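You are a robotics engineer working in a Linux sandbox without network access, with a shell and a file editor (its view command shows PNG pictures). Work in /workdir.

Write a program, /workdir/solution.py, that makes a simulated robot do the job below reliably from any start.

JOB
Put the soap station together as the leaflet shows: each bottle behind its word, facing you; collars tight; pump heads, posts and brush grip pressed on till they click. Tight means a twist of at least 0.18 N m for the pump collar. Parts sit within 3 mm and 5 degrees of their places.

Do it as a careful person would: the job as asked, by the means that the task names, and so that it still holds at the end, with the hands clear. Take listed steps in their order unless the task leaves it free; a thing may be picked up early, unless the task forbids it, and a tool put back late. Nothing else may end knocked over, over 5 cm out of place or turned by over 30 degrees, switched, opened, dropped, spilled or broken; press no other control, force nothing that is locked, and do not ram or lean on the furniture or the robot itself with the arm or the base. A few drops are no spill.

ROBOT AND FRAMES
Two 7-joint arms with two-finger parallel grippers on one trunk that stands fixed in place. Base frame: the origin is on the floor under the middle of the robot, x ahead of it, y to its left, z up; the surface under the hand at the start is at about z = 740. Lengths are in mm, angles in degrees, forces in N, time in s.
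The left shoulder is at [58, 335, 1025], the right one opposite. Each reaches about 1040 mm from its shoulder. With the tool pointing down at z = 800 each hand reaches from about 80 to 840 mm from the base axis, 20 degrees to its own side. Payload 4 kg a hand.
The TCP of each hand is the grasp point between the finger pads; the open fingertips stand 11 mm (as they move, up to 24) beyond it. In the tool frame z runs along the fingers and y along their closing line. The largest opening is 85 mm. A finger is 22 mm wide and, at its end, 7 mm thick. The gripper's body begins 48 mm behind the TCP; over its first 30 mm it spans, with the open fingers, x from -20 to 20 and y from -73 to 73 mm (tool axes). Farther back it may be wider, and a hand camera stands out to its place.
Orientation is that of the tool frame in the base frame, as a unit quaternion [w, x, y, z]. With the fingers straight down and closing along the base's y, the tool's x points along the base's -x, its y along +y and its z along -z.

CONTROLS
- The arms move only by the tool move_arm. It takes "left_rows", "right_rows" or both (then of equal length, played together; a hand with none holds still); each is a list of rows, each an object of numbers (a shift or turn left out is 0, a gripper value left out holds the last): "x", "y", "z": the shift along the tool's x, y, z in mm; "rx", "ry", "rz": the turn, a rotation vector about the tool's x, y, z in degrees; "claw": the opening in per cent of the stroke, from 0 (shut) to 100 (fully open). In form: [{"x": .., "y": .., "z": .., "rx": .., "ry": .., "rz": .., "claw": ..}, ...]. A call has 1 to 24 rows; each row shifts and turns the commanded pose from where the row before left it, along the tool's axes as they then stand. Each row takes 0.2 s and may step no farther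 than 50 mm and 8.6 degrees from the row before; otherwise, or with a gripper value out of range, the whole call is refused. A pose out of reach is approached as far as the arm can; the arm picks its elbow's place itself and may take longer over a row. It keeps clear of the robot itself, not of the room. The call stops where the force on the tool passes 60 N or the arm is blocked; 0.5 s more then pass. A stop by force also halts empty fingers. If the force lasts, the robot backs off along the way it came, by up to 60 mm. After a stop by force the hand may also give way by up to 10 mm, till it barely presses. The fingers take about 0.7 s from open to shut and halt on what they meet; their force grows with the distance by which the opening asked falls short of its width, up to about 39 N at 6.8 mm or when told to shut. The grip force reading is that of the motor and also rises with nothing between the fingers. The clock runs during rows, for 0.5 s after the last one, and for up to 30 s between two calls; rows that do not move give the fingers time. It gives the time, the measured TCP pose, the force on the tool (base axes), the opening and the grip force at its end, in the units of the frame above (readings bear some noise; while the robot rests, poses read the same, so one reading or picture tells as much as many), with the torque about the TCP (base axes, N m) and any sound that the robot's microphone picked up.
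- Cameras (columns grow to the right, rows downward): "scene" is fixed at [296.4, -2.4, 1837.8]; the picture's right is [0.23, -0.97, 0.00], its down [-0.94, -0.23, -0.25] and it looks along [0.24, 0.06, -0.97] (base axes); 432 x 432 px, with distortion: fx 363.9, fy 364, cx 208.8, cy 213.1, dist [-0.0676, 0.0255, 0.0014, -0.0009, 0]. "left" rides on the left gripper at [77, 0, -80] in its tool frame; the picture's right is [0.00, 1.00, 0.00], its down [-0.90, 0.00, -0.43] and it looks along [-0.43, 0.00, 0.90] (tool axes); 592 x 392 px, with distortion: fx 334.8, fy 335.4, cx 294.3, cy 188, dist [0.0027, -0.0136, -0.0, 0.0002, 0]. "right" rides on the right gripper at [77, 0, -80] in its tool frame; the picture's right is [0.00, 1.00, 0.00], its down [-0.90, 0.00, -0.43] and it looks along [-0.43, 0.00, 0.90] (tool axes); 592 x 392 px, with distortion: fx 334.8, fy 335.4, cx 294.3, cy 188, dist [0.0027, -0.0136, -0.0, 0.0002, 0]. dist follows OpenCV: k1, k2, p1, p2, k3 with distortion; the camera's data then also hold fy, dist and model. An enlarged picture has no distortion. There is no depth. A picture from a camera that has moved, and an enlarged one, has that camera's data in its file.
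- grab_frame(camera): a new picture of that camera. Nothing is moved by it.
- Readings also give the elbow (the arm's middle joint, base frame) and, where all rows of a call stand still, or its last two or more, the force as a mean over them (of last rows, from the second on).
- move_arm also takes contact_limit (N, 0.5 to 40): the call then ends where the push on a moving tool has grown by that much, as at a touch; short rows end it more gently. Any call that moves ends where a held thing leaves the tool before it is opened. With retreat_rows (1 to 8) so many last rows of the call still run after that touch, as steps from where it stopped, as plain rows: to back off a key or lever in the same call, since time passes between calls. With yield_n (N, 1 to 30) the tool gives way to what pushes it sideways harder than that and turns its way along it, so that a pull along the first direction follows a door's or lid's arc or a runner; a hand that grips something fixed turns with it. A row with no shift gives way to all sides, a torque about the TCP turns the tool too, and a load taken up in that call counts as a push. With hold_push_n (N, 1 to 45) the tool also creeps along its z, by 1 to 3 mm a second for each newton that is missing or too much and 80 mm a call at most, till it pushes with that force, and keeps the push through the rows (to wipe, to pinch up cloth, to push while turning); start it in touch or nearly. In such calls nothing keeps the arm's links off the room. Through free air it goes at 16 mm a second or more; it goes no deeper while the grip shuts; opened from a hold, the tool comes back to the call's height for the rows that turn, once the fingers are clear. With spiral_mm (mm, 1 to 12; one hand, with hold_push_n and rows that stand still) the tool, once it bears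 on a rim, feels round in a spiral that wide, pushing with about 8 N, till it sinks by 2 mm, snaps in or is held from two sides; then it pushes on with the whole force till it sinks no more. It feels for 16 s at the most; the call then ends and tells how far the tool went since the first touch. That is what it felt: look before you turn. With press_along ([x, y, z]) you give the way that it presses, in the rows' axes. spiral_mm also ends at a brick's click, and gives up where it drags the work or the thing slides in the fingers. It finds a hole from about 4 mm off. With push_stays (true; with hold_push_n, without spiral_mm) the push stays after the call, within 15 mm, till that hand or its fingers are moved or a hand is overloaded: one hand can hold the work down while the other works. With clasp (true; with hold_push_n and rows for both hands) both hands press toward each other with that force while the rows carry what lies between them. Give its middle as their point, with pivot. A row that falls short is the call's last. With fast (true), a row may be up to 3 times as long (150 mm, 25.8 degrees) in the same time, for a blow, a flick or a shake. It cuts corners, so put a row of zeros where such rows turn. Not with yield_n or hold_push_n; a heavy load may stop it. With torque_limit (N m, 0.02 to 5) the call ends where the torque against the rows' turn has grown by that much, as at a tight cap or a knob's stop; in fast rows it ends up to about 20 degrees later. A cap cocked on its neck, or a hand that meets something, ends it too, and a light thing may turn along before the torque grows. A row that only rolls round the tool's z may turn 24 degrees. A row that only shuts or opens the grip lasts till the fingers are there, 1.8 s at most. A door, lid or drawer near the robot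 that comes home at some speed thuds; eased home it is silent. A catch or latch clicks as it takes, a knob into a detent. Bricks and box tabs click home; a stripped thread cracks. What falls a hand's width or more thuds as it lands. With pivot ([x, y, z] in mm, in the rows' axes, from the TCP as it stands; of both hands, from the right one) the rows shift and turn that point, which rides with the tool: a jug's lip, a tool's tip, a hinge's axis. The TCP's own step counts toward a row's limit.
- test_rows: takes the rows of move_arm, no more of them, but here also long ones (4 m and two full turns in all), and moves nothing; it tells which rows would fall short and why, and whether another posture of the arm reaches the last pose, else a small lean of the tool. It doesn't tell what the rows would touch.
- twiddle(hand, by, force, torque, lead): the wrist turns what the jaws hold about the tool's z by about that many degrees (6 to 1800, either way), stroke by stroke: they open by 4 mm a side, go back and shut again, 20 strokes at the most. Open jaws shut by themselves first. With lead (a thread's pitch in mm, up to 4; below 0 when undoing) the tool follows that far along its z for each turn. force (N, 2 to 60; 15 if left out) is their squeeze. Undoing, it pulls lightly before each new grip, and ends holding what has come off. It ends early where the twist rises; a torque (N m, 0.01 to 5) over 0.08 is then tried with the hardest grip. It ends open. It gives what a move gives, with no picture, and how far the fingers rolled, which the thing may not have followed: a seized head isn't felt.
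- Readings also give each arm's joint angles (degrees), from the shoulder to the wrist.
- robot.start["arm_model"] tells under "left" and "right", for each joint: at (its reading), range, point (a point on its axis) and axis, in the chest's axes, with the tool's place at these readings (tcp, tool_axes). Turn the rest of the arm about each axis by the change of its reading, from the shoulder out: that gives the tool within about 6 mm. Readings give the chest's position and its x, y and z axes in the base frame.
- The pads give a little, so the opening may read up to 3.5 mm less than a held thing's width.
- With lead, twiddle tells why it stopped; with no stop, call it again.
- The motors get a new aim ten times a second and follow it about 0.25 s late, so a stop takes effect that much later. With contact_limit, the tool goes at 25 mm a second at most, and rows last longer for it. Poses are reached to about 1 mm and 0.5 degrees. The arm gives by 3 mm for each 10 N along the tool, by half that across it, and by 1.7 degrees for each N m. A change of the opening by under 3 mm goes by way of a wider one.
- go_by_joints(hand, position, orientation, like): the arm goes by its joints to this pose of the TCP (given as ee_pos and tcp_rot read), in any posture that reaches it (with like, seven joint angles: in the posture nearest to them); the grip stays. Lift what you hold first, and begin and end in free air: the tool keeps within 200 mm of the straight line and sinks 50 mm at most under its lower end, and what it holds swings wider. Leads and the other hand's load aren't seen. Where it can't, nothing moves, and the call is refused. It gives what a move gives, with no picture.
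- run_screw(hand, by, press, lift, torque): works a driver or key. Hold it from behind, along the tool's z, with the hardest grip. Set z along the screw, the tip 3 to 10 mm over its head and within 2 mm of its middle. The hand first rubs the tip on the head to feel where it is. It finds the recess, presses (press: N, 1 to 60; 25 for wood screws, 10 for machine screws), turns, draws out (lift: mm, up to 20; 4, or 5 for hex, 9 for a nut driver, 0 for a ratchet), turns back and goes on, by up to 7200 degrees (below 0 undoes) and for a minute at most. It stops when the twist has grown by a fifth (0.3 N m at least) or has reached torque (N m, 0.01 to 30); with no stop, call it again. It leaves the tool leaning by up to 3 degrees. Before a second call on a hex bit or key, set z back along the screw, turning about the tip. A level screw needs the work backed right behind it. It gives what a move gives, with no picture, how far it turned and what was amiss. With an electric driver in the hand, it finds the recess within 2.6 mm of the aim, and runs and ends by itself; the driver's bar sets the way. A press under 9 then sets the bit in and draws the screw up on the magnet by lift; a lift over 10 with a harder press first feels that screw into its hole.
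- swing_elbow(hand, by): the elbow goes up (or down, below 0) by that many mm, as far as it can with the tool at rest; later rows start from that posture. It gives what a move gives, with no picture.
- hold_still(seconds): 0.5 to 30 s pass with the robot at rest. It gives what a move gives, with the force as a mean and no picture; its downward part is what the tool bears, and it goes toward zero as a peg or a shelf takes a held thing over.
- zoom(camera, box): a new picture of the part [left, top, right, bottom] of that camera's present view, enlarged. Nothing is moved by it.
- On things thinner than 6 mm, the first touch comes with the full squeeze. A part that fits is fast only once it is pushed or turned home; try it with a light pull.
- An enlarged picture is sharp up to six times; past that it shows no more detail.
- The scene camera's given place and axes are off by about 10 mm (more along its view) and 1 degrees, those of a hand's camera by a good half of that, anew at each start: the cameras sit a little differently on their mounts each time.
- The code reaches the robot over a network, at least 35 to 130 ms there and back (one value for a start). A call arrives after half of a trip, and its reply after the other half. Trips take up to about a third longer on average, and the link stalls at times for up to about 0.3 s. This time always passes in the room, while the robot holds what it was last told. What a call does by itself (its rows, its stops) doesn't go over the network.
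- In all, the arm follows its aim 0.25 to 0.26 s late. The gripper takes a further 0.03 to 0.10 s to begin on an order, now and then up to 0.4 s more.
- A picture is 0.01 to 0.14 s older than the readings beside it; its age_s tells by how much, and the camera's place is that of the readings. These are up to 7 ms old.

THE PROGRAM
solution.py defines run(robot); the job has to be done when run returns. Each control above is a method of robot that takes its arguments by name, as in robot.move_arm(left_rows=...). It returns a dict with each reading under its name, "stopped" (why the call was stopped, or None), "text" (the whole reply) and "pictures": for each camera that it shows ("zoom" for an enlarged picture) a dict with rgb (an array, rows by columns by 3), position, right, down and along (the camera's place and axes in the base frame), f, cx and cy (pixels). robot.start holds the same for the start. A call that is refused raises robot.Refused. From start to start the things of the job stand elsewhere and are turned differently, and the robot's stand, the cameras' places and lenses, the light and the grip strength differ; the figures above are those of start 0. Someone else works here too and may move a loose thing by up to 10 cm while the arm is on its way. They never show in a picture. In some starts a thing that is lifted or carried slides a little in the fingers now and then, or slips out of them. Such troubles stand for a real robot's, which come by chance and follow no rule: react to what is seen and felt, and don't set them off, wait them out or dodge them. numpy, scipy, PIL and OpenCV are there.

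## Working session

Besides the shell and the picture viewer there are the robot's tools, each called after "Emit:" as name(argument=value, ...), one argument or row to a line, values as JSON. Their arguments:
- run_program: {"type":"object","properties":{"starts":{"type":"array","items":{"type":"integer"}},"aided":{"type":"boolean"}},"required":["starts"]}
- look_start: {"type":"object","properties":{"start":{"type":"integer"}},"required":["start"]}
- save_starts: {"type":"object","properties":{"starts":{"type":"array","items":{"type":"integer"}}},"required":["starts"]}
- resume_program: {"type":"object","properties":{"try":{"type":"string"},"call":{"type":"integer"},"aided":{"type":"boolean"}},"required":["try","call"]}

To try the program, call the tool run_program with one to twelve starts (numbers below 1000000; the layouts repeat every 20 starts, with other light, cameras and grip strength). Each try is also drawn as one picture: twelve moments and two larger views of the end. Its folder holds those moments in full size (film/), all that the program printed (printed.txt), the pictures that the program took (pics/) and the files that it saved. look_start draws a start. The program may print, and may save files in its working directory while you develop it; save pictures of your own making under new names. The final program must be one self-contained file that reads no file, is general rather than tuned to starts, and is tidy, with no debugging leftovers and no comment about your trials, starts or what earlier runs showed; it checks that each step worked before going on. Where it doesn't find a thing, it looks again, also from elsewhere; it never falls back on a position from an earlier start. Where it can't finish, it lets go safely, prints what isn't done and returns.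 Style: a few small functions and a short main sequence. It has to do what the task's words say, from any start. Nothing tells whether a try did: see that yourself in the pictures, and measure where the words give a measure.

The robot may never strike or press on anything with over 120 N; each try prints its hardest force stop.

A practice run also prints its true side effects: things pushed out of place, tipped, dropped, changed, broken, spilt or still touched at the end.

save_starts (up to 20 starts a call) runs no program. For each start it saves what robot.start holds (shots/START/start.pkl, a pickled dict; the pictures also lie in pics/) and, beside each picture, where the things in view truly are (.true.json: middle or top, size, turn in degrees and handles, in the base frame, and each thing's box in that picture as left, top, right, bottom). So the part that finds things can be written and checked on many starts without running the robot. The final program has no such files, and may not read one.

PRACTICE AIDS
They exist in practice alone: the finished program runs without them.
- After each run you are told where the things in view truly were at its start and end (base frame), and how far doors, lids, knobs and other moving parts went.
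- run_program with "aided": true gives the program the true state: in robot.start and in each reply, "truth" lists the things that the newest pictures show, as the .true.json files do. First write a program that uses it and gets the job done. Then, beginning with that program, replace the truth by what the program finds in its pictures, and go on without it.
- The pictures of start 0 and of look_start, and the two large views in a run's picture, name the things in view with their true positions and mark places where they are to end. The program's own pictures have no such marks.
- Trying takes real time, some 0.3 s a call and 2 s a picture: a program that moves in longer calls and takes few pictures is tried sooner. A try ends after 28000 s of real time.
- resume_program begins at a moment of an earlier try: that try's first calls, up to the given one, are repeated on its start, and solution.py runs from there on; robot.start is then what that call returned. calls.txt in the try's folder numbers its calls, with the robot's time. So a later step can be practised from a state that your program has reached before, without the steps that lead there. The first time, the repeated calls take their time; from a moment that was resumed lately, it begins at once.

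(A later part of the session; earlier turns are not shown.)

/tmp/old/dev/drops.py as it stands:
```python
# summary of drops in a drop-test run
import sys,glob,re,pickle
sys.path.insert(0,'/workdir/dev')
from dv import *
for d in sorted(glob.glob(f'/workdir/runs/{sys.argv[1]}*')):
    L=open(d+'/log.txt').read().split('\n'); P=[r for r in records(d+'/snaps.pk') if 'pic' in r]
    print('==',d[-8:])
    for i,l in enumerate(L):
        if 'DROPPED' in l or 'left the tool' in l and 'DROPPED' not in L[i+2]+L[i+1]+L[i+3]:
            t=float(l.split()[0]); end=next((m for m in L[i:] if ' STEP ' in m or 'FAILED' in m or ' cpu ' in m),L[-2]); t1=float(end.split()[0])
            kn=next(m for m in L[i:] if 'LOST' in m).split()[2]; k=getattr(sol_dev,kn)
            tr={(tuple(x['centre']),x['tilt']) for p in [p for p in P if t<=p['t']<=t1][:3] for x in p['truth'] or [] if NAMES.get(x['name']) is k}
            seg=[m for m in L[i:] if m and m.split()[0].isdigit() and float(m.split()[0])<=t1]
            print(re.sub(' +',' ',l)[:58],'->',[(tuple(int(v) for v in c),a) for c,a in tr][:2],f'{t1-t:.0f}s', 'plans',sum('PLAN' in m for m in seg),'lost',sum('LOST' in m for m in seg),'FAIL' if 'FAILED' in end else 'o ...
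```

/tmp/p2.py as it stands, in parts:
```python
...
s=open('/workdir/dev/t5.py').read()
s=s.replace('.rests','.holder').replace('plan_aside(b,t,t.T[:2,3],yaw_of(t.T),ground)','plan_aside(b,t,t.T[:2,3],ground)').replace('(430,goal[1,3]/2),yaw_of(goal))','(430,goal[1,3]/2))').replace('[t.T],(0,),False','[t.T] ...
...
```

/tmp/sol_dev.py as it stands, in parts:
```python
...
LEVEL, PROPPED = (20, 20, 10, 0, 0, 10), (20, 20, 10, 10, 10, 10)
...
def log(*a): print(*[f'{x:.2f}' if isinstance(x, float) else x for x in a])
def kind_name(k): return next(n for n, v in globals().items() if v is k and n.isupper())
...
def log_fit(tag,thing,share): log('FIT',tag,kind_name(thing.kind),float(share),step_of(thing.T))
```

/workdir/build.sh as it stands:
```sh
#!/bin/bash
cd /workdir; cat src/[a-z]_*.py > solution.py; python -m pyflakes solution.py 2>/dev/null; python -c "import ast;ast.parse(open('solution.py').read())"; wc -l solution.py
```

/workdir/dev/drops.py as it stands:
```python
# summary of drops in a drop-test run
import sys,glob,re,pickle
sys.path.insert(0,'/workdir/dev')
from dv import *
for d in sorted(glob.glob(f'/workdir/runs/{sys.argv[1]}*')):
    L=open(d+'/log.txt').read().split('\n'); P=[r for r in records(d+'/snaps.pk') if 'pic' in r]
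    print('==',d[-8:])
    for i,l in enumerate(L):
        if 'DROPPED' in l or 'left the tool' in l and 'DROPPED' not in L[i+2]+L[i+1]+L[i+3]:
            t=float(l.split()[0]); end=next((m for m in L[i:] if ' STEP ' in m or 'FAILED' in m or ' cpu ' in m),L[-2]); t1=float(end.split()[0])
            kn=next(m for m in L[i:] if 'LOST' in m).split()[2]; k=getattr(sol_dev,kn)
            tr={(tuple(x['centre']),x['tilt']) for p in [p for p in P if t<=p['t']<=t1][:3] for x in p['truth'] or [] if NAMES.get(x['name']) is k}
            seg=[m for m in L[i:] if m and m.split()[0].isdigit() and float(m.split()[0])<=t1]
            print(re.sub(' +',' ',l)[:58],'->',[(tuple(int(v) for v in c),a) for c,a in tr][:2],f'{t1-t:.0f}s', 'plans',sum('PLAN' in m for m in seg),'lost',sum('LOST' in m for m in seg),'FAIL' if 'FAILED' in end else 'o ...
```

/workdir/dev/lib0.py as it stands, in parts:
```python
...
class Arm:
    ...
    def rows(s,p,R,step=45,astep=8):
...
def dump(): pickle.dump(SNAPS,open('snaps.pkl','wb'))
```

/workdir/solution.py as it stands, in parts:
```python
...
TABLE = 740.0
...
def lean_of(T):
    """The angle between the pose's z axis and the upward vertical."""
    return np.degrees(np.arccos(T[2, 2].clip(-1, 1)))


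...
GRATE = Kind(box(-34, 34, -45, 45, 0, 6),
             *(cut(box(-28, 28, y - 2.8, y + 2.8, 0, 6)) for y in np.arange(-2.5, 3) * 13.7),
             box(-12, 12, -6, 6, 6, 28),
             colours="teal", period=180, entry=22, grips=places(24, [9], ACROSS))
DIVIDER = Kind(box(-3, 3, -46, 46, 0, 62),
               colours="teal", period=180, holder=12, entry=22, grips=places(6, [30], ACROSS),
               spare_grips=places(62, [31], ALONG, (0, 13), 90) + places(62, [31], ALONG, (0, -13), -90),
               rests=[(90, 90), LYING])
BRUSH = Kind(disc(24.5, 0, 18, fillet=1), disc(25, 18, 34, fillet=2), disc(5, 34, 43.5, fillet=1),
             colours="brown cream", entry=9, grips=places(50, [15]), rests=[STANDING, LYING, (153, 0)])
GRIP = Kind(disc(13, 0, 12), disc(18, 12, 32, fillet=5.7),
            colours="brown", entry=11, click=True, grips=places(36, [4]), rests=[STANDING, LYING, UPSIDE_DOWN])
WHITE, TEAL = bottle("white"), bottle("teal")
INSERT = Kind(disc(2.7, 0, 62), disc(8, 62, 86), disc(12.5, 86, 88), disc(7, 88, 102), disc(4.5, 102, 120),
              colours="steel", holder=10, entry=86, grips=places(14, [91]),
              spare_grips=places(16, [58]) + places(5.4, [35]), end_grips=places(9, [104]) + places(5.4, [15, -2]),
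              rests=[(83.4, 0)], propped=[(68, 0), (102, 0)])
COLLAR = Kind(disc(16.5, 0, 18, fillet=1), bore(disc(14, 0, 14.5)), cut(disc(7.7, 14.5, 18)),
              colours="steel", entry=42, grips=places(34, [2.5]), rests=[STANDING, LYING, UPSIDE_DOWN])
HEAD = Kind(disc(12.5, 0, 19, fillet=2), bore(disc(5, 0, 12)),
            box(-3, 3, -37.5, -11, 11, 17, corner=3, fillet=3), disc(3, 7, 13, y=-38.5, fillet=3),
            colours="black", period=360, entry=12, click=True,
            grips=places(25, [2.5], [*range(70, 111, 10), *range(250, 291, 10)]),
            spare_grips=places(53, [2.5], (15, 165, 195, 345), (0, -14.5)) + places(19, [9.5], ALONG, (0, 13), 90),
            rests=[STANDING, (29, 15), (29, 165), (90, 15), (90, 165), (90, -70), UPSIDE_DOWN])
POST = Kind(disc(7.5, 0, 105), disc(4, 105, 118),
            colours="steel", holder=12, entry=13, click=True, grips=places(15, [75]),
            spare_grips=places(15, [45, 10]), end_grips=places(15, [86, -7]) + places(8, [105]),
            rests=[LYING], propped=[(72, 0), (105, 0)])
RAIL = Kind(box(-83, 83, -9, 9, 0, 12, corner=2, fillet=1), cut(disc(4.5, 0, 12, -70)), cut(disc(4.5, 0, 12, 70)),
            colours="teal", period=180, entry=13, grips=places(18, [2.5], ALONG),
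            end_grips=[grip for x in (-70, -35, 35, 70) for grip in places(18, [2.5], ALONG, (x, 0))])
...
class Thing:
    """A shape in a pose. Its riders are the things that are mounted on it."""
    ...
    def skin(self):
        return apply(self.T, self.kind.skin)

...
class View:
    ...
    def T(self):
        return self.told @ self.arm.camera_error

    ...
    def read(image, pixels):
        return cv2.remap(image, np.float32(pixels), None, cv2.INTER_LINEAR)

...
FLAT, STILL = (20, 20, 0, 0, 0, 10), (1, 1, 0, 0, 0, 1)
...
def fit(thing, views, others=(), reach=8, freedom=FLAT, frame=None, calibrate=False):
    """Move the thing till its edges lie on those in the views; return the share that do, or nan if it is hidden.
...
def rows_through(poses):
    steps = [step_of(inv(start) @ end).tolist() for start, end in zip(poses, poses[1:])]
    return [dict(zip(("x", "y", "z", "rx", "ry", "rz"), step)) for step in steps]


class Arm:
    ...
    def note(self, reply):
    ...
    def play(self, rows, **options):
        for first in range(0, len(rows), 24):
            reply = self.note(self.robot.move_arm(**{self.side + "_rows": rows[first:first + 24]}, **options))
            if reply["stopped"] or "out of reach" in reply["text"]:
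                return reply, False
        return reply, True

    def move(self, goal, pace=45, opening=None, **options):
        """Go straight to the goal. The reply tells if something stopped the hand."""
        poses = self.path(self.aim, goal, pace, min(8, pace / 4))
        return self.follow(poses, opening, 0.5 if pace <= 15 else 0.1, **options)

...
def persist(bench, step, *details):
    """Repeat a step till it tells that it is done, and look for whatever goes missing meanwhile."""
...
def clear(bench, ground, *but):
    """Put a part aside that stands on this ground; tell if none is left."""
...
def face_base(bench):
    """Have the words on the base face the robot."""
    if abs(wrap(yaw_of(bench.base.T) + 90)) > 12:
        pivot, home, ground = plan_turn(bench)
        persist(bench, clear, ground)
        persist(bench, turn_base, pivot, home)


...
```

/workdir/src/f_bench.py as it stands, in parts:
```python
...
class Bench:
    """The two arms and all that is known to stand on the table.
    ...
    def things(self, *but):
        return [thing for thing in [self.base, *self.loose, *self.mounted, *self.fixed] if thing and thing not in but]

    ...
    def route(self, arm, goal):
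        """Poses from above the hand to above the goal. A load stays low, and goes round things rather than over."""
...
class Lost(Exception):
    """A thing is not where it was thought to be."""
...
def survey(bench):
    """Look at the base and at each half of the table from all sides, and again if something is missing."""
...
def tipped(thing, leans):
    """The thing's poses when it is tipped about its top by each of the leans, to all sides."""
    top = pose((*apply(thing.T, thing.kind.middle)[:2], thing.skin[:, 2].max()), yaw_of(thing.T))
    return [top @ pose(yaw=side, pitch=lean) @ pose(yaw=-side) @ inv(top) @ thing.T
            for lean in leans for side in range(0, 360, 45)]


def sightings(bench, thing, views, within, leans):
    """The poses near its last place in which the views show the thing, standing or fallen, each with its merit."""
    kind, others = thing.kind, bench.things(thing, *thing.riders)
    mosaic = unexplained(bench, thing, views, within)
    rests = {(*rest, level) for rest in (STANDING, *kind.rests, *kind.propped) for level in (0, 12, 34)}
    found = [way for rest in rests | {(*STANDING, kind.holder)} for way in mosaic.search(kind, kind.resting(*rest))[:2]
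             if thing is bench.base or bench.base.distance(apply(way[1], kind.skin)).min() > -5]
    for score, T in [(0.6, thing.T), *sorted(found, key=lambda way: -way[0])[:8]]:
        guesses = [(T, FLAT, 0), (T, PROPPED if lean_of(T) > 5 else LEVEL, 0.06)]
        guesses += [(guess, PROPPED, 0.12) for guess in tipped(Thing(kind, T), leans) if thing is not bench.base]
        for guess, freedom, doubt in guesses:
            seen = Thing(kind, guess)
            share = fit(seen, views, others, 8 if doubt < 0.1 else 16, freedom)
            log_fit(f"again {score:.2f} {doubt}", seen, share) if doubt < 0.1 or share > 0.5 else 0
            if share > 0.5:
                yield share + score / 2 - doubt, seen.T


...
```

```bash
cd /workdir && python - <<'E'
p='src/f_bench.py'; s=open(p).read()
old=s[s.index('        guesses = [(T, FLAT, 0)'):s.index('            if share > 0.5:\n                yield')]
new='''        guesses = [(T, 8, FLAT, 0), (T, 8, PROPPED if lean_of(T) > 5 else LEVEL, 0.06)]
        guesses += [(guess, 16, PROPPED, 0.12) for guess in tipped(Thing(kind, T), leans) if thing is not bench.base]
        for guess, reach, freedom, doubt in guesses:
            seen = Thing(kind, guess)
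            share = fit(seen, views, others, reach, freedom)
            log_fit(f"again {score:.2f} {doubt}", seen, share) if doubt < 0.1 or share > 0.5 else 0
'''
open(p,'w').write(s.replace(old,new))
E
cat > dev/xdrop2.py <<'E'


# drop test: open the fingers somewhere on a carry; go on with the independent steps after a failure
_rng = np.random.default_rng(int(time.time() * 1000) % 100000)
_DROP = {'p': {GRATE: .5, DIVIDER: .5, BRUSH: .5, GRIP: .4, WHITE: .5, TEAL: .5, INSERT: .4, COLLAR: .4, HEAD: .4, POST: .4, RAIL: .7}, 'seen': set()}
_travel = Bench.travel
def _drop_travel(self, arm, goal, opening=None):
    t = arm.load
    if t and t.kind in _DROP['p'] and t not in _DROP['seen']:
        _DROP['seen'].add(t)
        if _rng.random() < _DROP['p'][t.kind]:
            up, *W = self.route(arm, goal); f = _rng.uniform(0.05, 1.0)
            arm.move(up, 30)
            n = max(2, int(len(W) * f)); rows = rows_through([arm.aim, *W[:n]])
            rows[max(0, min(n, len(rows)) - 2)]['claw'] = min(100, (arm.width + 14) / 0.85)
            arm.play(rows); arm.note(arm.robot.hold_still(seconds=1.5))
            log('DROPPED', kind_name(t.kind), t.T[:3, 3], float(f))
            arm.load = None; _DROP['last'] = t
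            raise Lost(t)
    _travel(self, arm, goal, opening)
Bench.travel = _drop_travel
_find_again = find_again
def find_again(bench, thing):
    with open('snaps.pk', 'ab') as f:
        pickle.dump(dict(state=[(kind_name(t.kind), t.T.copy(), t is thing, t in bench.mounted, t in bench.fixed) for t in bench.things()], n=len(_SN), spots=bench.spots, t=_S['t']), f)
    _find_again(bench, thing)
def assemble(bench, todo):
    survey(bench); face_base(bench); bad = []
    for name, kind, seat in list(todo):
        if seat[:2] in bad or kind is RAIL and any(b[1] == 52 for b in bad): continue
        log("STEP", name)
        try:
            persist(bench, mount, kind, seat)
            if kind is HEAD: persist(bench, point_spout, bench.mounted[-1])
            if kind is COLLAR: persist(bench, tighten, bench.mounted[-1])
        except Unfinished as e:
            log('FAILED', name, e); print('FAILED', name, e); bad.append(seat[:2]); bench.missing.clear(); t = _DROP.get('last')
            if t in bench.loose: bench.loose.remove(t); bench.fixed += [t] * int(t.skin[:, 2].min() < TABLE + 13)
    todo.clear()
E
./build.sh; cat dev/xdrop2.py >> solution.py; python -m pyflakes solution.py
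```

```text
1620 solution.py
python3.13: No module named pyflakes
```

Emit:
run_program(
  starts=[640,641,642,645,646,647,650,651],
  aided=true,
)

```text
start 640: the program ran to its end; ended at 1208 s after 655 calls; force stops 0; side effects: none; picture: runs/039_start640/film.png
truly, at the start (base frame, mm): soap station base middle [623.0, 30.0, 764.0], turned -90.0 degrees; white soap bottle middle [574.0, 335.0, 795.0], turned 15.0 degrees; pump insert middle [679.0, 325.0, 810.0], turned 97.0 degrees; teal soap bottle middle [463.0, 220.0, 795.0], turned -170.0 degrees; pump insert middle [687.0, 265.0, 810.0], turned 97.0 degrees; sponge divider middle [601.0, -188.0, 783.0], turned -94.0 degrees; sponge grate middle [510.0, -423.0, 754.0], turned -113.0 degrees; brush head middle [408.0, 51.0, 762.0], turned 24.0 degrees; cloth rail middle [413.0, -363.0, 746.0], turned 82.0 degrees; pump collar middle [639.0, 431.0, 749.0], turned -13.0 degrees; pump head middle [429.0, -166.0, 749.0], turned 79.0 degrees; rail post middle [597.0, -248.0, 811.0], turned 86.0 degrees; pump collar middle [573.0, 224.0, 749.0], turned 167.0 degrees; pump head middle [425.0, 346.0, 749.0], turned -5.0 degrees; rail post middle [593.0, -301.0, 811.0], turned 86.0 degrees; brush grip middle [735.0, 64.0, 756.0], turned 121.0 degrees
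truly, at the end (base frame, mm): soap station base middle [623.0, 30.0, 764.0], turned -90.0 degrees; white soap bottle middle [610.0, -22.0, 807.0], turned -90.0 degrees; teal soap bottle middle [610.0, -88.0, 807.0], turned -91.0 degrees; sponge divider middle [609.0, 90.0, 783.0], turned -90.0 degrees; sponge grate middle [611.0, 45.0, 766.0], turned -90.0 degrees; brush head middle [610.0, 135.0, 774.0], turned 51.0 degrees; cloth rail middle [675.0, 98.0, 885.0], turned 90.0 degrees; pump collar middle [610.0, -88.0, 858.0], turned -60.0 degrees; pump head middle [597.0, -88.0, 894.0], turned -89.0 degrees; rail post middle [675.0, 168.0, 833.0], turned 118.0 degrees; pump collar middle [610.0, -22.0, 858.0], turned 162.0 degrees; pump head middle [596.0, -22.0, 894.0], turned -89.0 degrees; rail post middle [675.0, 28.0, 833.0], turned -38.0 degrees; brush grip middle [610.0, 135.0, 802.0], turned 167.0 degrees; pizza box lid flap middle [555.0, -703.0, 741.0], turned to 0.0 degrees (shut 90.0, open 0.0)
truly, parts that move: pizza box lid flap turns from 90 (shut) to 0 (open) degrees: 0 at the start, 0 to 0 on the way, 0 at the end

start 641: the program ran to its end; ended at 1005 s after 528 calls; force stops 0; side effects: none; picture: runs/039_start641/film.png
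truly, at the start (base frame, mm): soap station base middle [554.0, 12.0, 764.0], turned -93.0 degrees; white soap bottle middle [353.0, 459.0, 795.0], turned -76.0 degrees; pump insert middle [564.0, 367.0, 810.0], turned 90.0 degrees; teal soap bottle middle [452.0, 297.0, 795.0], turned 45.0 degrees; pump insert middle [563.0, 307.0, 810.0], turned 90.0 degrees; sponge divider middle [510.0, -196.0, 783.0], turned -99.0 degrees; sponge grate middle [463.0, -458.0, 754.0], turned -154.0 degrees; brush head middle [322.0, 5.0, 762.0], turned 82.0 degrees; cloth rail middle [384.0, -98.0, 746.0], turned 161.0 degrees; pump collar middle [691.0, 215.0, 749.0], turned 149.0 degrees; pump head middle [439.0, 97.0, 749.0], turned 133.0 degrees; rail post middle [500.0, -255.0, 811.0], turned 81.0 degrees; pump collar middle [325.0, 322.0, 749.0], turned -130.0 degrees; pump head middle [443.0, 177.0, 749.0], turned 10.0 degrees; rail post middle [491.0, -308.0, 811.0], turned 81.0 degrees; brush grip middle [582.0, -388.0, 756.0], turned 50.0 degrees
truly, at the end (base frame, mm): soap station base middle [554.0, 12.0, 764.0], turned -93.0 degrees; white soap bottle middle [538.0, -39.0, 807.0], turned -93.0 degrees; pump insert middle [537.0, -105.0, 836.0], turned 43.0 degrees; teal soap bottle middle [536.0, -105.0, 807.0], turned -92.0 degrees; pump insert middle [539.0, -39.0, 836.0], turned 51.0 degrees; sponge divider middle [544.0, 72.0, 783.0], turned -93.0 degrees; sponge grate middle [540.0, 30.0, 766.0], turned -92.0 degrees; brush head middle [547.0, 118.0, 774.0], turned 109.0 degrees; cloth rail middle [610.0, 77.0, 885.0], turned 87.0 degrees; pump collar middle [536.0, -105.0, 858.0], turned 111.0 degrees; pump head middle [524.0, -38.0, 894.0], turned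 -92.0 degrees; rail post middle [606.0, 7.0, 833.0], turned 99.0 degrees; pump collar middle [538.0, -39.0, 858.0], turned -172.0 degrees; pump head middle [522.0, -104.0, 894.0], turned -94.0 degrees; rail post middle [613.0, 147.0, 833.0], turned 106.0 degrees; brush grip middle [547.0, 118.0, 802.0], turned 106.0 degrees

start 642: the program ran to its end; ended at 1219 s after 645 calls; force stops 0; side effects: none; picture: runs/039_start642/film.png
truly, at the start (base frame, mm): soap station base middle [523.0, -19.0, 764.0], turned -90.0 degrees; white soap bottle middle [512.0, 372.0, 795.0], turned -108.0 degrees; pump insert middle [616.0, 309.0, 810.0], turned 125.0 degrees; teal soap bottle middle [336.0, 176.0, 795.0], turned -35.0 degrees; pump insert middle [651.0, 260.0, 810.0], turned 125.0 degrees; sponge divider middle [502.0, -244.0, 783.0], turned -106.0 degrees; sponge grate middle [474.0, -460.0, 754.0], turned 106.0 degrees; brush head middle [372.0, -262.0, 762.0], turned 97.0 degrees; cloth rail middle [371.0, -20.0, 746.0], turned -60.0 degrees; pump collar middle [278.0, -26.0, 749.0], turned -6.0 degrees; pump head middle [417.0, 170.0, 749.0], turned -6.0 degrees; rail post middle [486.0, -302.0, 811.0], turned 74.0 degrees; pump collar middle [288.0, -170.0, 749.0], turned 148.0 degrees; pump head middle [334.0, 101.0, 749.0], turned -68.0 degrees; rail post middle [471.0, -353.0, 811.0], turned 74.0 degrees; brush grip middle [330.0, -386.0, 756.0], turned -69.0 degrees
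truly, at the end (base frame, mm): soap station base middle [563.0, -16.0, 764.0], turned -91.0 degrees; white soap bottle middle [550.0, -68.0, 807.0], turned -90.0 degrees; teal soap bottle middle [549.0, -134.0, 807.0], turned -90.0 degrees; sponge divider middle [551.0, 44.0, 783.0], turned -91.0 degrees; sponge grate middle [552.0, 1.0, 766.0], turned 89.0 degrees; brush head middle [551.0, 87.0, 774.0], turned 145.0 degrees; cloth rail middle [615.0, 52.0, 885.0], turned -91.0 degrees; pump collar middle [549.0, -134.0, 858.0], turned -53.0 degrees; pump head middle [535.0, -68.0, 894.0], turned -90.0 degrees; rail post middle [615.0, -19.0, 833.0], turned 99.0 degrees; pump collar middle [550.0, -68.0, 858.0], turned 161.0 degrees; pump head middle [535.0, -133.0, 894.0], turned -91.0 degrees; rail post middle [617.0, 121.0, 833.0], turned 84.0 degrees; brush grip middle [551.0, 87.0, 802.0], turned 110.0 degrees; pizza box lid flap middle [455.0, -753.0, 741.0], turned to 0.0 degrees (shut 90.0, open 0.0); post holder middle [487.0, -297.0, 753.0], turned -106.0 degrees
truly, parts that move: pizza box lid flap turns from 90 (shut) to 0 (open) degrees: 0 at the start, 0 to 0 on the way, 0 at the end

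start 645: the program ran to its end; ended at 1227 s after 652 calls; force stops 0; side effects: none; picture: runs/039_start645/film.png
truly, at the start (base frame, mm): soap station base middle [598.0, -48.0, 764.0], turned -93.0 degrees; white soap bottle middle [386.0, 325.0, 795.0], turned -65.0 degrees; pump insert middle [596.0, 238.0, 810.0], turned 109.0 degrees; teal soap bottle middle [437.0, 224.0, 795.0], turned 82.0 degrees; pump insert middle [615.0, 181.0, 810.0], turned 109.0 degrees; sponge divider middle [604.0, -249.0, 783.0], turned -89.0 degrees; sponge grate middle [379.0, -463.0, 754.0], turned -42.0 degrees; brush head middle [500.0, -455.0, 762.0], turned 99.0 degrees; cloth rail middle [422.0, -272.0, 746.0], turned 167.0 degrees; pump collar middle [646.0, 348.0, 749.0], turned -152.0 degrees; pump head middle [357.0, 64.0, 749.0], turned 174.0 degrees; rail post middle [604.0, -309.0, 811.0], turned 91.0 degrees; pump collar middle [482.0, 90.0, 749.0], turned -73.0 degrees; pump head middle [344.0, 199.0, 749.0], turned 90.0 degrees; rail post middle [605.0, -362.0, 811.0], turned 91.0 degrees; brush grip middle [468.0, -131.0, 756.0], turned 172.0 degrees
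truly, at the end (base frame, mm): soap station base middle [598.0, -48.0, 764.0], turned -93.0 degrees; white soap bottle middle [392.0, -111.0, 766.0], turned 35.0 degrees; pump insert middle [424.0, -149.0, 749.0], turned -3.0 degrees; teal soap bottle middle [577.0, -165.0, 807.0], turned -92.0 degrees; pump insert middle [578.0, -164.0, 836.0], turned 89.0 degrees; sponge divider middle [589.0, 13.0, 783.0], turned -93.0 degrees; sponge grate middle [587.0, -30.0, 766.0], turned -94.0 degrees; brush head middle [592.0, 57.0, 774.0], turned 153.0 degrees; cloth rail middle [653.0, 17.0, 885.0], turned 87.0 degrees; pump collar middle [646.0, 348.0, 749.0], turned -152.0 degrees; pump head middle [563.0, -164.0, 894.0], turned -94.0 degrees; rail post middle [650.0, -53.0, 833.0], turned 116.0 degrees; pump collar middle [577.0, -165.0, 858.0], turned -117.0 degrees; pump head middle [518.0, 35.0, 749.0], turned -6.0 degrees; rail post middle [658.0, 87.0, 833.0], turned 96.0 degrees; brush grip middle [592.0, 57.0, 802.0], turned 134.0 degrees
truly, parts that move: pizza box lid flap turns from 90 (shut) to 0 (open) degrees: 0 at the start, 0 to 0 on the way, 0 at the end; pizza box lid turns from 90 (shut) to 0 (open) degrees: 0 at the start, 0 to 0 on the way, 0 at the end
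FAILED HANDS bottle it didn't work in several tries

start 646: the program ran to its end; ended at 1412 s after 778 calls; force stops 0; side effects: none; picture: runs/039_start646/film.png
truly, at the start (base frame, mm): soap station base middle [618.0, 54.0, 764.0], turned -88.0 degrees; white soap bottle middle [443.0, 435.0, 795.0], turned -173.0 degrees; pump insert middle [664.0, 331.0, 810.0], turned 105.0 degrees; teal soap bottle middle [550.0, 279.0, 795.0], turned -48.0 degrees; pump insert middle [680.0, 273.0, 810.0], turned 105.0 degrees; sponge divider middle [678.0, -209.0, 783.0], turned -78.0 degrees; sponge grate middle [485.0, -381.0, 754.0], turned 135.0 degrees; brush head middle [509.0, -217.0, 762.0], turned -124.0 degrees; cloth rail middle [446.0, 14.0, 746.0], turned 46.0 degrees; pump collar middle [466.0, 172.0, 749.0], turned -99.0 degrees; pump head middle [487.0, 351.0, 749.0], turned -97.0 degrees; rail post middle [691.0, -268.0, 811.0], turned 102.0 degrees; pump collar middle [408.0, 148.0, 749.0], turned 131.0 degrees; pump head middle [737.0, -25.0, 749.0], turned -178.0 degrees; rail post middle [701.0, -320.0, 811.0], turned 102.0 degrees; brush grip middle [740.0, 98.0, 756.0], turned -80.0 degrees
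truly, at the end (base frame, mm): soap station base middle [619.0, 54.0, 764.0], turned -88.0 degrees; white soap bottle middle [608.0, 3.0, 807.0], turned -88.0 degrees; teal soap bottle middle [610.0, -63.0, 807.0], turned -88.0 degrees; pump insert middle [761.0, 79.0, 749.0], turned 88.0 degrees; sponge divider middle [603.0, 114.0, 783.0], turned -88.0 degrees; sponge grate middle [605.0, 69.0, 766.0], turned 92.0 degrees; brush head middle [603.0, 160.0, 774.0], turned -12.0 degrees; cloth rail middle [669.0, 123.0, 885.0], turned 92.0 degrees; pump collar middle [466.0, 172.0, 749.0], turned -99.0 degrees; pump head middle [596.0, -64.0, 894.0], turned -88.0 degrees; rail post middle [666.0, 194.0, 833.0], turned 150.0 degrees; pump collar middle [610.0, -63.0, 858.0], turned 92.0 degrees; pump head middle [723.0, -29.0, 749.0], turned -85.0 degrees; rail post middle [671.0, 54.0, 833.0], turned 171.0 degrees; brush grip middle [603.0, 160.0, 802.0], turned -35.0 degrees; pizza box lid flap middle [555.0, -703.0, 741.0], turned to 0.0 degrees (shut 90.0, open 0.0)
truly, parts that move: pizza box lid flap turns from 90 (shut) to 0 (open) degrees: 0 at the start, 0 to 0 on the way, 0 at the end
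FAILED HANDS insert I find no way to take a part and put it down anew

start 647: the program ran to its end; ended at 1462 s after 761 calls; force stops 0; side effects: none; picture: runs/039_start647/film.png
truly, at the start (base frame, mm): soap station base middle [613.0, 0.0, 764.0], turned -92.0 degrees; white soap bottle middle [474.0, 321.0, 795.0], turned 24.0 degrees; pump insert middle [607.0, 276.0, 810.0], turned 85.0 degrees; teal soap bottle middle [459.0, 181.0, 795.0], turned 37.0 degrees; pump insert middle [602.0, 217.0, 810.0], turned 85.0 degrees; sponge divider middle [630.0, -293.0, 783.0], turned -97.0 degrees; sponge grate middle [484.0, -427.0, 754.0], turned 165.0 degrees; brush head middle [418.0, -276.0, 762.0], turned -80.0 degrees; cloth rail middle [394.0, -136.0, 746.0], turned 123.0 degrees; pump collar middle [433.0, 85.0, 749.0], turned -167.0 degrees; pump head middle [394.0, 289.0, 749.0], turned 118.0 degrees; rail post middle [623.0, -352.0, 811.0], turned 83.0 degrees; pump collar middle [491.0, -241.0, 749.0], turned 13.0 degrees; pump head middle [341.0, 123.0, 749.0], turned -12.0 degrees; rail post middle [616.0, -405.0, 811.0], turned 83.0 degrees; brush grip middle [352.0, -400.0, 756.0], turned 67.0 degrees
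truly, at the end (base frame, mm): soap station base middle [647.0, -19.0, 764.0], turned -91.0 degrees; white soap bottle middle [632.0, -71.0, 807.0], turned -91.0 degrees; pump insert middle [631.0, -137.0, 836.0], turned -104.0 degrees; teal soap bottle middle [630.0, -138.0, 807.0], turned -91.0 degrees; pump insert middle [631.0, -71.0, 836.0], turned 48.0 degrees; sponge divider middle [624.0, -319.0, 769.0], turned 75.0 degrees; sponge grate middle [634.0, -3.0, 766.0], turned 89.0 degrees; brush head middle [635.0, 87.0, 774.0], turned -90.0 degrees; cloth rail middle [700.0, 47.0, 885.0], turned -91.0 degrees; pump collar middle [630.0, -138.0, 858.0], turned 143.0 degrees; pump head middle [617.0, -70.0, 894.0], turned -92.0 degrees; rail post middle [702.0, 117.0, 833.0], turned 4.0 degrees; pump collar middle [632.0, -71.0, 858.0], turned 19.0 degrees; pump head middle [616.0, -137.0, 894.0], turned -92.0 degrees; rail post middle [699.0, -23.0, 833.0], turned -77.0 degrees; brush grip middle [635.0, 87.0, 802.0], turned 42.0 degrees
truly, parts that move: pizza box lid flap turns from 90 (shut) to 0 (open) degrees: 0 at the start, 0 to 0 on the way, 0 at the end
FAILED sponge divider I find no way to take a part and put it down anew

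start 650: the program ran to its end; ended at 1403 s after 711 calls; force stops 0; side effects: none; picture: runs/039_start650/film.png
truly, at the start (base frame, mm): soap station base middle [531.0, 13.0, 764.0], turned -87.0 degrees; white soap bottle middle [440.0, 348.0, 795.0], turned 41.0 degrees; pump insert middle [555.0, 330.0, 810.0], turned 90.0 degrees; teal soap bottle middle [377.0, 223.0, 795.0], turned -138.0 degrees; pump insert middle [555.0, 270.0, 810.0], turned 90.0 degrees; sponge divider middle [554.0, -199.0, 783.0], turned -95.0 degrees; sponge grate middle [381.0, -445.0, 754.0], turned 71.0 degrees; brush head middle [644.0, -418.0, 762.0], turned 89.0 degrees; cloth rail middle [392.0, -281.0, 746.0], turned 39.0 degrees; pump collar middle [740.0, 323.0, 749.0], turned 133.0 degrees; pump head middle [399.0, 71.0, 749.0], turned 112.0 degrees; rail post middle [549.0, -258.0, 811.0], turned 85.0 degrees; pump collar middle [413.0, -61.0, 749.0], turned 145.0 degrees; pump head middle [289.0, 84.0, 749.0], turned -58.0 degrees; rail post middle [544.0, -311.0, 811.0], turned 85.0 degrees; brush grip middle [378.0, -151.0, 756.0], turned -3.0 degrees
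truly, at the end (base frame, mm): soap station base middle [531.0, 13.0, 764.0], turned -87.0 degrees; white soap bottle middle [522.0, -39.0, 807.0], turned -87.0 degrees; teal soap bottle middle [526.0, -105.0, 807.0], turned -85.0 degrees; sponge divider middle [547.0, -223.0, 777.0], turned -95.0 degrees; sponge grate middle [519.0, 28.0, 766.0], turned 93.0 degrees; brush head middle [512.0, 119.0, 774.0], turned 127.0 degrees; cloth rail middle [341.0, -281.0, 746.0], turned 38.0 degrees; pump collar middle [526.0, -105.0, 858.0], turned 90.0 degrees; pump head middle [507.0, -40.0, 894.0], turned -87.0 degrees; rail post middle [548.0, -263.0, 811.0], turned 82.0 degrees; pump collar middle [522.0, -39.0, 858.0], turned -19.0 degrees; pump head middle [511.0, -106.0, 894.0], turned -86.0 degrees; rail post middle [575.0, 154.0, 833.0], turned 10.0 degrees; brush grip middle [512.0, 119.0, 802.0], turned 34.0 degrees; pizza box lid flap middle [455.0, -703.0, 741.0], turned to 0.0 degrees (shut 90.0, open 0.0); pizza box lid middle [455.0, -814.0, 741.0], turned to 0.0 degrees (shut 90.0, open 0.0)
truly, parts that move: pizza box lid flap turns from 90 (shut) to 0 (open) degrees: 0 at the start, 0 to 0 on the way, 0 at the end; pizza box lid turns from 90 (shut) to 0 (open) degrees: 0 at the start, 0 to 0 on the way, 0 at the end
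FAILED sponge divider I find no way to take a part and put it down anew
FAILED right post I find no way to take a part and put it down anew

start 651: the program ran to its end; ended at 1134 s after 558 calls; force stops 0; side effects: none; picture: runs/039_start651/film.png
truly, at the start (base frame, mm): soap station base middle [503.0, 67.0, 764.0], turned -87.0 degrees; white soap bottle middle [379.0, 400.0, 795.0], turned -104.0 degrees; pump insert middle [559.0, 348.0, 810.0], turned 90.0 degrees; teal soap bottle middle [468.0, 273.0, 795.0], turned -89.0 degrees; pump insert middle [559.0, 288.0, 810.0], turned 90.0 degrees; sponge divider middle [602.0, -185.0, 783.0], turned -88.0 degrees; sponge grate middle [424.0, -263.0, 754.0], turned -55.0 degrees; brush head middle [384.0, -370.0, 762.0], turned -2.0 degrees; cloth rail middle [328.0, 10.0, 746.0], turned -59.0 degrees; pump collar middle [358.0, 521.0, 749.0], turned 90.0 degrees; pump head middle [365.0, 264.0, 749.0], turned 156.0 degrees; rail post middle [604.0, -245.0, 811.0], turned 92.0 degrees; pump collar middle [341.0, 129.0, 749.0], turned 37.0 degrees; pump head middle [265.0, -172.0, 749.0], turned 7.0 degrees; rail post middle [606.0, -298.0, 811.0], turned 92.0 degrees; brush grip middle [311.0, -290.0, 756.0], turned 117.0 degrees
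truly, at the end (base frame, mm): soap station base middle [502.0, 67.0, 764.0], turned -87.0 degrees; white soap bottle middle [493.0, 14.0, 807.0], turned -85.0 degrees; teal soap bottle middle [497.0, -51.0, 807.0], turned -87.0 degrees; sponge divider middle [486.0, 126.0, 783.0], turned -87.0 degrees; sponge grate middle [490.0, 82.0, 766.0], turned -87.0 degrees; brush head middle [461.0, 88.0, 789.0], turned 10.0 degrees; cloth rail middle [551.0, 138.0, 885.0], turned -86.0 degrees; pump collar middle [497.0, -51.0, 858.0], turned -4.0 degrees; pump head middle [478.0, 14.0, 894.0], turned -87.0 degrees; rail post middle [554.0, 68.0, 833.0], turned 125.0 degrees; pump collar middle [493.0, 14.0, 858.0], turned 27.0 degrees; pump head middle [483.0, -52.0, 894.0], turned -87.0 degrees; rail post middle [546.0, 208.0, 833.0], turned 106.0 degrees; brush grip middle [311.0, -290.0, 756.0], turned 117.0 degrees; pizza box lid flap middle [455.0, -653.0, 741.0], turned to 0.0 degrees (shut 90.0, open 0.0); pizza box left lid wing middle [349.0, -761.0, 741.0], turned to 0.0 degrees (shut 90.0, open 0.0)
truly, parts that move: pizza box lid flap turns from 90 (shut) to 0 (open) degrees: 0 at the start, 0 to 0 on the way, 0 at the end; pizza box left lid wing turns from 90 (shut) to 0 (open) degrees: 0 at the start, 0 to 0 on the way, 0 at the end
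FAILED brush head I find no way to take a part and put it down anew
```

```bash
cd /workdir; python dev/drops.py 039 | cut -c1-170; grep -c "again.* 0.12 " runs/039*/log.txt
```

```text
== start640
 117 DROPPED GRATE [481.4 -41.6 781.6] 0.73 -> [((470, -69, 754), 0)] 46s plans 2 lost 1 ok
 229 DROPPED GRIP [653.4 108.3 836.4] 0.67 -> [((787, 109, 756), 180)] 131s plans 4 lost 1 ok
 376 DROPPED WHITE [561.3 296.9 781.7] 0.07 -> [((571, 322, 795), 0)] 59s plans 2 lost 1 ok
 455 DROPPED TEAL [452.9 85.8 759.2] 0.33 -> [((463, 103, 795), 0)] 63s plans 1 lost 1 ok
 986 DROPPED POST [ 683.3 -248.1 774.1] 0.30 -> [((674, 168, 833), 0), ((647, -234, 760), 78)] 154s plans 4 lost 2 ok
1074 l [398.8 -14.3 837.6] F [-1. -0.2 1.5] w 0.10 j [107  -> [((413, -363, 746), 0)] 66s plans 2 lost 0 ok
1160 DROPPED RAIL [491.4 45. 793.6] 0.84 -> [((471, -46, 746), 0)] 48s plans 1 lost 1 ok
== start641
 218 DROPPED GRIP [ 653.8 -248.4 780.1] 0.30 -> [((640, -277, 756), 0)] 45s plans 1 lost 1 ok
 327 DROPPED TEAL [412.6 265.9 758.7] 0.09 -> [((445, 292, 795), 0)] 57s plans 1 lost 1 ok
 764 DROPPED POST [642.6 28.7 798.6] 0.79 -> [((646, 3, 799), 0), ((500, -255, 811), 0)] 51s plans 1 lost 1 ok
 835 DROPPED POST [ 572.6 -230.5 776.8] 0.24 -> [((536, -248, 811), 0), ((613, 147, 833), 0)] 42s plans 1 lost 1 ok
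 900 DROPPED RAIL [604.3 77.9 915.7] 0.97 -> [((613, 72, 780), 0)] 105s plans 2 lost 1 ok
== start642
 140 DROPPED GRATE [ 436.1 -435.4 775.1] 0.08 -> [((468, -456, 754), 0)] 44s plans 1 lost 1 ok
 242 DROPPED BRUSH [ 349.4 -116.5 756.2] 0.37 -> [((347, -155, 762), 0)] 51s plans 1 lost 1 ok
 315 DROPPED GRIP [ 340.7 -341.1 759.8] 0.11 -> [((312, -393, 757), 69)] 129s plans 4 lost 1 ok
 502 DROPPED TEAL [ 349.1 -125.1 756.7] 0.65 -> [((336, -87, 795), 0)] 50s plans 1 lost 1 ok
 579 DROPPED INSERT [466.2 -76.3 872.3] 0.89 -> [((438, -80, 749), 83), ((651, 260, 810), 0)] 75s plans 2 lost 1 ok
1047 DROPPED HEAD [459.5 -39.8 838. ] 0.68 -> [((535, -133, 894), 1), ((430, -36, 749), 0)] 43s plans 2 lost 1 ok
1138 DROPPED POST [ 617.3 -209.8 796.9] 0.53 -> [((617, 121, 833), 0), ((600, -245, 799), 0)] 44s plans 1 lost 1 ok
== start645
 133 DROPPED GRATE [378.5 -74.7 758. ] 0.64 -> [((371, -108, 754), 0)] 41s plans 2 lost 1 ok
 219 DROPPED BRUSH [ 360.9 -136.2 757.8] 0.51 -> [((336, -173, 762), 0)] 46s plans 2 lost 1 ok
 281 DROPPED GRIP [523.4 44.5 835. ] 0.80 -> [((487, 12, 756), 0)] 36s plans 2 lost 1 ok
 334 DROPPED WHITE [364.7 256.7 856.1] 0.20 -> [((439, 285, 766), 90)] 395s plans 12 lost 11 FAIL
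 793 DROPPED INSERT [ 516.5 -121. 853. ] 0.87 -> [((615, 181, 810), 0), ((424, -149, 749), 83)] 69s plans 1 lost 1 ok
 992 DROPPED HEAD [493. -44.7 798.2] 0.62 -> [((518, 35, 749), 180), ((357, 64, 749), 0)] 142s plans 4 lost 2 ok
1028 DROPPED HEAD [ 534.1 -123.1 900.7] 0.85 -> [((493, -312, 749), 0), ((518, 35, 749), 180)] 106s plans 3 lost 1 ok
== start646
 158 DROPPED DIVIDER [ 579.5 -143.4 770.1] 0.33 -> [((596, -155, 743), 90)] 185s plans 5 lost 1 ok
 362 DROPPED BRUSH [483.2 64.2 775.8] 0.59 -> [((511, -11, 761), 153)] 147s plans 4 lost 1 ok
 551 DROPPED GRIP [693.1 162.9 810.7] 0.45 -> [((757, 156, 757), 69)] 185s plans 4 lost 1 ok
 798 DROPPED TEAL [455.3 -64. 776.2] 0.68 -> [((482, -69, 766), 90)] 109s plans 2 lost 1 ok
 966 DROPPED INSERT [687.5 53.7 812. ] 0.74 -> [((610, -64, 836), 0), ((761, 79, 749), 83)] 84s plans 3 lost 3 FAIL
1035 DROPPED HEAD [ 733.2 -104.3 782.3] 0.30 -> [((723, -29, 749), 89), ((487, 351, 749), 0)] 15s plans 1 lost 1 FAIL
1330 DROPPED POST [686.4 -58.9 797.6] 0.72 -> [((666, 194, 833), 0), ((690, -103, 799), 0)] 42s plans 1 lost 1 ok
== start647
 113 DROPPED GRATE [ 529.9 -165.5 799.1] 0.58 -> [((516, -194, 764), 13)] 77s plans 2 lost 1 ok
 204 DROPPED DIVIDER [ 609.6 -271.3 804.7] 0.12 -> [((624, -318, 776), 70)] 15s plans 1 lost 1 FAIL
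 311 DROPPED WHITE [377.5 147.9 783.6] 0.45 -> [((376, 189, 795), 0)] 59s plans 1 lost 1 ok
 393 DROPPED TEAL [454.3 137.7 783.2] 0.07 -> [((457, 184, 795), 0)] 60s plans 1 lost 1 ok
 479 DROPPED INSERT [ 586.1 -116.8 885.8] 0.97 -> [((602, 217, 810), 0), ((703, -189, 749), 83)] 161s plans 4 lost 2 ok
 528 DROPPED INSERT [482.9 -7.7 758. ] 0.60 -> [((478, 6, 749), 83), ((703, -189, 749), 83)] 112s plans 3 lost 1 ok
 752 DROPPED COLLAR [ 524.3 -202.6 816.7] 0.30 -> [((525, -210, 749), 0), ((433, 85, 749), 0)] 168s plans 4 lost 2 ok
 785 DROPPED COLLAR [429.7 29.9 756.7] 0.05 -> [((525, -210, 749), 0), ((429, 76, 749), 0)] 135s plans 3 lost 1 ok
1075 DROPPED HEAD [491.6 36.7 776. ] 0.49 -> [((582, -117, 894), 1), ((484, 87, 749), 89)] 101s plans 3 lost 1 ok
1196 DROPPED POST [ 492.3 -172.4 759.1] 0.36 -> [((479, -159, 748), 90), ((622, -358, 811), 6)] 128s plans 3 lost 2 ok
1233 DROPPED POST [ 512.5 -143. 756.6] 0.36 -> [((479, -159, 748), 90), ((493, -126, 748), 90)] 91s plans 2 lost 1 ok
1389 DROPPED RAIL [548.8 72.6 841.5] 0.74 -> [((526, 74, 746), 0)] 73s plans 2 lost 1 ok
== start650
 125 DROPPED GRATE [369.1 -65.5 794.6] 0.70 -> [((354, -95, 754), 0)] 65s plans 3 lost 2 ok
 204 DROPPED DIVIDER [ 526.1 -164. 795.8] 0.11 -> [((547, -223, 776), 70)] 93s plans 3 lost 2 FAIL
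 242 DROPPED RAIL [ 339.3 -281.4 777.6] 0.36 -> [((391, -279, 746), 0)] 55s plans 2 lost 1 FAIL
 321 DROPPED BRUSH [ 387.2 -320.1 776.7] 0.39 -> [((394, -308, 762), 0)] 47s plans 1 lost 1 ok
 426 DROPPED WHITE [511.6 7.1 802.2] 0.91 -> [((421, 17, 783), 109)] 111s plans 3 lost 1 ok
 558 DROPPED TEAL [ 464.6 -122.4 796.4] 0.81 -> [((368, -121, 766), 90)] 128s plans 2 lost 1 ok
 794 DROPPED COLLAR [449.7 -75.4 893.9] 0.52 -> [((392, -60, 749), 180), ((740, 323, 749), 0)] 169s plans 3 lost 2 ok
 834 DROPPED COLLAR [566.3 -84.5 921.5] 0.93 -> [((592, -60, 783), 0), ((392, -60, 749), 180)] 129s plans 2 lost 1 ok
1287 DROPPED POST [ 466. -171.8 773.1] 0.27 -> [((549, -264, 811), 6), ((435, -154, 748), 90)] 96s plans 2 lost 2 ok
== start651
 228 DROPPED BRUSH [457.7 119.2 841.1] 0.95 -> [((461, 88, 789), 27)] 22s plans 1 lost 1 FAIL
 329 DROPPED TEAL [460.1 -31.2 886.7] 0.92 -> [((306, -27, 773), 101)] 170s plans 2 lost 1 ok
 562 DROPPED INSERT [543.1 36.7 871.3] 0.85 -> [((627, 23, 749), 83), ((497, -52, 836), 0)] 121s plans 3 lost 1 ok
 702 DROPPED COLLAR [372.7 57.4 777. ] 0.31 -> [((358, 521, 749), 0), ((357, 95, 749), 0)] 160s plans 4 lost 2 ok
runs/039_start640/log.txt:6
runs/039_start641/log.txt:4
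runs/039_start642/log.txt:4
runs/039_start645/log.txt:3
runs/039_start646/log.txt:31
runs/039_start647/log.txt:33
runs/039_start650/log.txt:13
runs/039_start651/log.txt:88
```

```bash
cd /workdir; awk '$1>=334 && $1<=480' runs/039_start645/log.txt | grep -vE "again|picture|   move|test " | grep -E "PLAN|LOST|FIT|touch|stopp|left the|held|slide|SLID|\['" | cut -c1-230 | head -60
```

```text
 334 LOST WHITE
 361 PLAN WHITE right 2.11 tilts 15 15 winds 73.55 71.79 to [398.9 -32.  779.5] 90.00
 372 FIT refit WHITE 0.86 [439.8 284.2 766. ] yaw -12.2 tilt 90.0 | off [ 0.8 -0.8  0. ] true yaw -87.00 tilt 90
 386 FIT hand WHITE 0.99 [429.7 -48.8 812.8] yaw -29.7 tilt 89.8 | off [ 0.7 -1.8  0.8] true yaw -45.00 tilt 90
 386    held 0.96 0.99
 395     r [398.9 -31.5 779.7] F [-0.3 -1.3 -0.2] w 52.10 j [ 53  40   3 109  26  31  77] ["stopped in row 24 (right hand): the force on the tool changed by as much as was asked; the commanded pose now lies on the row's line, as f
 395    touch 0 [ 0.2  0.4 -0.4]
 409 PLAN WHITE right 2.41 tilts 45 45 winds 67.07 68.73 to [421.4 -45.1 797.9] 0.00
 423 FIT refit WHITE 1.00 [429.9 -49.6 766. ] yaw -29.8 tilt 90.0 | off [-0.1 -1.6  0. ] true yaw 35.00 tilt 90
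 430 LOST WHITE
 443 PLAN WHITE right 2.40 tilts 45 45 winds 67.67 68.73 to [421.4 -45.1 797.9] 0.00
 456 FIT refit WHITE 1.00 [428.9 -50.3 766. ] yaw -30.3 tilt 90.0 | off [-0.1 -1.3  0. ] true yaw 35.00 tilt 90
 463 LOST WHITE
 476 PLAN WHITE right 2.40 tilts 45 45 winds 67.53 68.73 to [421.4 -45.1 797.9] 0.00
```

```bash
cd /workdir && awk '$1>=423 && $1<=431' runs/039_start645/log.txt | cut -c1-330; awk '$1>=456 && $1<=464' runs/039_start645/log.txt | cut -c1-200;  awk '$1>=464 && $1<=740' runs/039_start645/log.txt | grep -B4 LOST | grep -E "w [0-9]" | cut -c1-130 | head -30
```

```text
 423     r [431.7 -51.5 826.4] F [0.3 0.7 0.6] w 68.20 j [  5  60 -24  74 -14  78 134] 
 423    move [432.4 -51.3 827.3] err [-0.3 -0.5  1.  -0.   0.1  0.2]
 423 picture 65
 423 FIT refit WHITE 1.00 [429.9 -49.6 766. ] yaw -29.8 tilt 90.0 | off [-0.1 -1.6  0. ] true yaw 35.00 tilt 90
 424     r [432.2 -51.4 821. ] F [-0.2  1.7 -0.2] w 68.20 j [  5  60 -24  74 -14  78 134] 
 424    move [432.4 -51.  821.3] err [-0.2 -0.4  0.3 -0.   0.1  0.2]
 426     r [431.5 -51.8 776.1] F [0.8 1.  1. ] w 68.20 j [  5  65 -23  74 -13  74 136] 
 426    move [432.4 -51.  775.9] err [ 0.4 -1.1  0.2 -0.   0.1  0.2]
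 428     r [431.6 -51.8 776.2] F [-0.7 -0.8 -0.1] w 59.90 j [  5  65 -23  74 -13  74 136] 
 428     r [431.5 -51.7 776.1] F [-0.5  0.9  0.3] w 70.10 j [  5  65 -23  74 -13  74 136] 
 430     r [432.3 -52.6 827.8] F [-0.6  0.6 -0.3] w 70.10 j [  5  60 -23  74 -15  78 134] 
 430    move [432.  -51.4 827.3] err [-0.3 -0.9 -0.9 -0.  -0.   0.1]
 430 LOST WHITE
 431     r [432.  -51.2 955.9] F [ 0.3 -0.8  0.7] w 85.50 j [  5  49 -25  69 -18  92 128] 
 431    move [432.  -51.5 956.4] err [-0.2  0.3  0.5 -0.1 -0.   0. ]
 456     r [430.4 -51.1 826.8] F [-0.2  0.6 -1.2] w 68.10 j [  0  62 -35  75  -5  77 126] 
 456    move [431.6 -51.9 827.3] err [0.7 0.1 1.4 0.1 0.2 0. ]
 456 picture 69
 456 FIT refit WHITE 1.00 [428.9 -50.3 766. ] yaw -30.3 tilt 90.0 | off [-0.1 -1.3  0. ] true yaw 35.00 tilt 90
 457     r [431.6 -51.7 820.6] F [ 0.4 -0.3  0.3] w 68.10 j [  0  63 -35  74  -5  76 127] 
 457    move [431.4 -51.7 821.3] err [-0.6  0.1  0.4 -0.2  0.1  0.2]
 459     r [431.8 -51.6 776.2] F [ 0.7 -0.4 -0.6] w 68.10 j [  0  68 -34  74  -4  73 128] 
 459    move [431.4 -51.7 775.9] err [ 0.   0.3 -0.4 -0.2  0.1  0.2]
 461     r [432.1 -51.7 776.6] F [-0.2  0.8 -0.3] w 59.10 j [  0  68 -34  74  -4  73 128] 
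 462     r [432.1 -51.7 776.6] F [ 0.  -0.1 -0.2] w 69.30 j [  0  68 -34  74  -4  73 128] 
 463     r [432.3 -52.4 827.5] F [-0.3 -0.6  0.4] w 69.30 j [ -1  63 -36  74  -5  77 126] 
 463    move [431.6 -51.7 827.3] err [-0.6 -0.3 -0.8  0.2 -0.1 -0.3]
 463 LOST WHITE
 494     r [431.3 -52.1 776.6] F [ 0.1 -1.4  0.2] w 59.20 j [ -4  71 -45  74   7  73 120] 
 495     r [431.3 -52.  776.6] F [ 0.4  0.5 -0.3] w 69.60 j [ -4  71 -45  74   7  73 120] 
 497     r [431.5 -51.7 826.9] F [ 1.  -0.2  0.4] w 69.60 j [ -5  67 -47  74   5  77 118] 
 530     r [431.4 -51.5 776.1] F [ 0.3 -0.1  0. ] w 59.10 j [ -7  74 -53  74  14  74 115] 
 531     r [431.4 -51.5 776.1] F [-0.3 -0.1  0.4] w 69.90 j [ -7  74 -53  74  14  74 115] 
 533     r [431.6 -51.7 827.3] F [ 0.1 -0.2  0. ] w 69.90 j [ -8  70 -55  74  12  77 113] 
 563     r [431.  -52.1 776.6] F [-0.3 -1.2  0.9] w 59.10 j [ -8  75 -55  74  16  74 114] 
 564     r [431.  -52.1 776.5] F [-0.3  0.3  0.3] w 69.90 j [ -8  75 -55  74  16  74 114] 
 566     r [431.6 -52.1 828.3] F [0.1 0.2 0.5] w 69.90 j [ -8  71 -57  74  14  78 112] 
 594     r [431.1 -52.6 804.7] F [ 0.2 -1.   1.2] w 68.50 j [ -8  73 -56  74  16  76 112] ["stopped in row 4 (right hand): the for
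 596     r [432.6 -51.6 827.9] F [-0.2  0.8 -0.7] w 68.50 j [ -8  71 -57  73  15  78 111] 
 626     r [ 394.  -112.8  775.7] F [ 0.1 -0.5  0.2] w 60.40 j [-18  75 -60  86  23  72 112] 
 627     r [ 394.  -112.8  775.7] F [ 0.3  0.  -0.4] w 71.40 j [-18  75 -60  86  23  72 112] 
 629     r [ 394.8 -112.3  827.9] F [-0.1 -0.2 -0.7] w 71.40 j [-18  70 -62  86  20  75 110] 
 659     r [ 394.7 -113.   775.6] F [ 0.3  0.7 -0.4] w 60.20 j [-18  75 -59  86  22  71 112] 
 660     r [ 394.7 -113.   775.6] F [ 0.9  0.1 -0.4] w 71.20 j [-18  75 -59  86  22  71 112] 
 662     r [ 394.2 -113.2  827.3] F [-0.6 -0.4  0.1] w 71.20 j [-19  70 -62  86  19  74 110] 
 694     r [ 394.5 -113.7  776.2] F [-0.3 -0.6  0.1] w 59.50 j [-17  74 -57  86  20  71 113] 
 695     r [ 394.4 -113.7  776.2] F [-0.1  0.4 -1.3] w 70.40 j [-17  74 -57  86  20  71 113] 
 697     r [ 394.1 -113.9  827.5] F [-0.5 -0.6  0.1] w 70.40 j [-18  69 -60  86  17  74 111] 
 727     r [ 394.  -113.8  776. ] F [-0.6  0.8  1.1] w 60.20 j [-17  73 -56  86  19  70 114] 
 728     r [ 394.  -113.8  776. ] F [-0.1 -0.1 -0.2] w 70.40 j [-17  73 -56  86  19  70 114] 
 729     r [ 393.8 -113.9  828.1] F [ 0.5 -1.1 -0.7] w 70.40 j [-18  68 -58  87  16  73 113] 
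```

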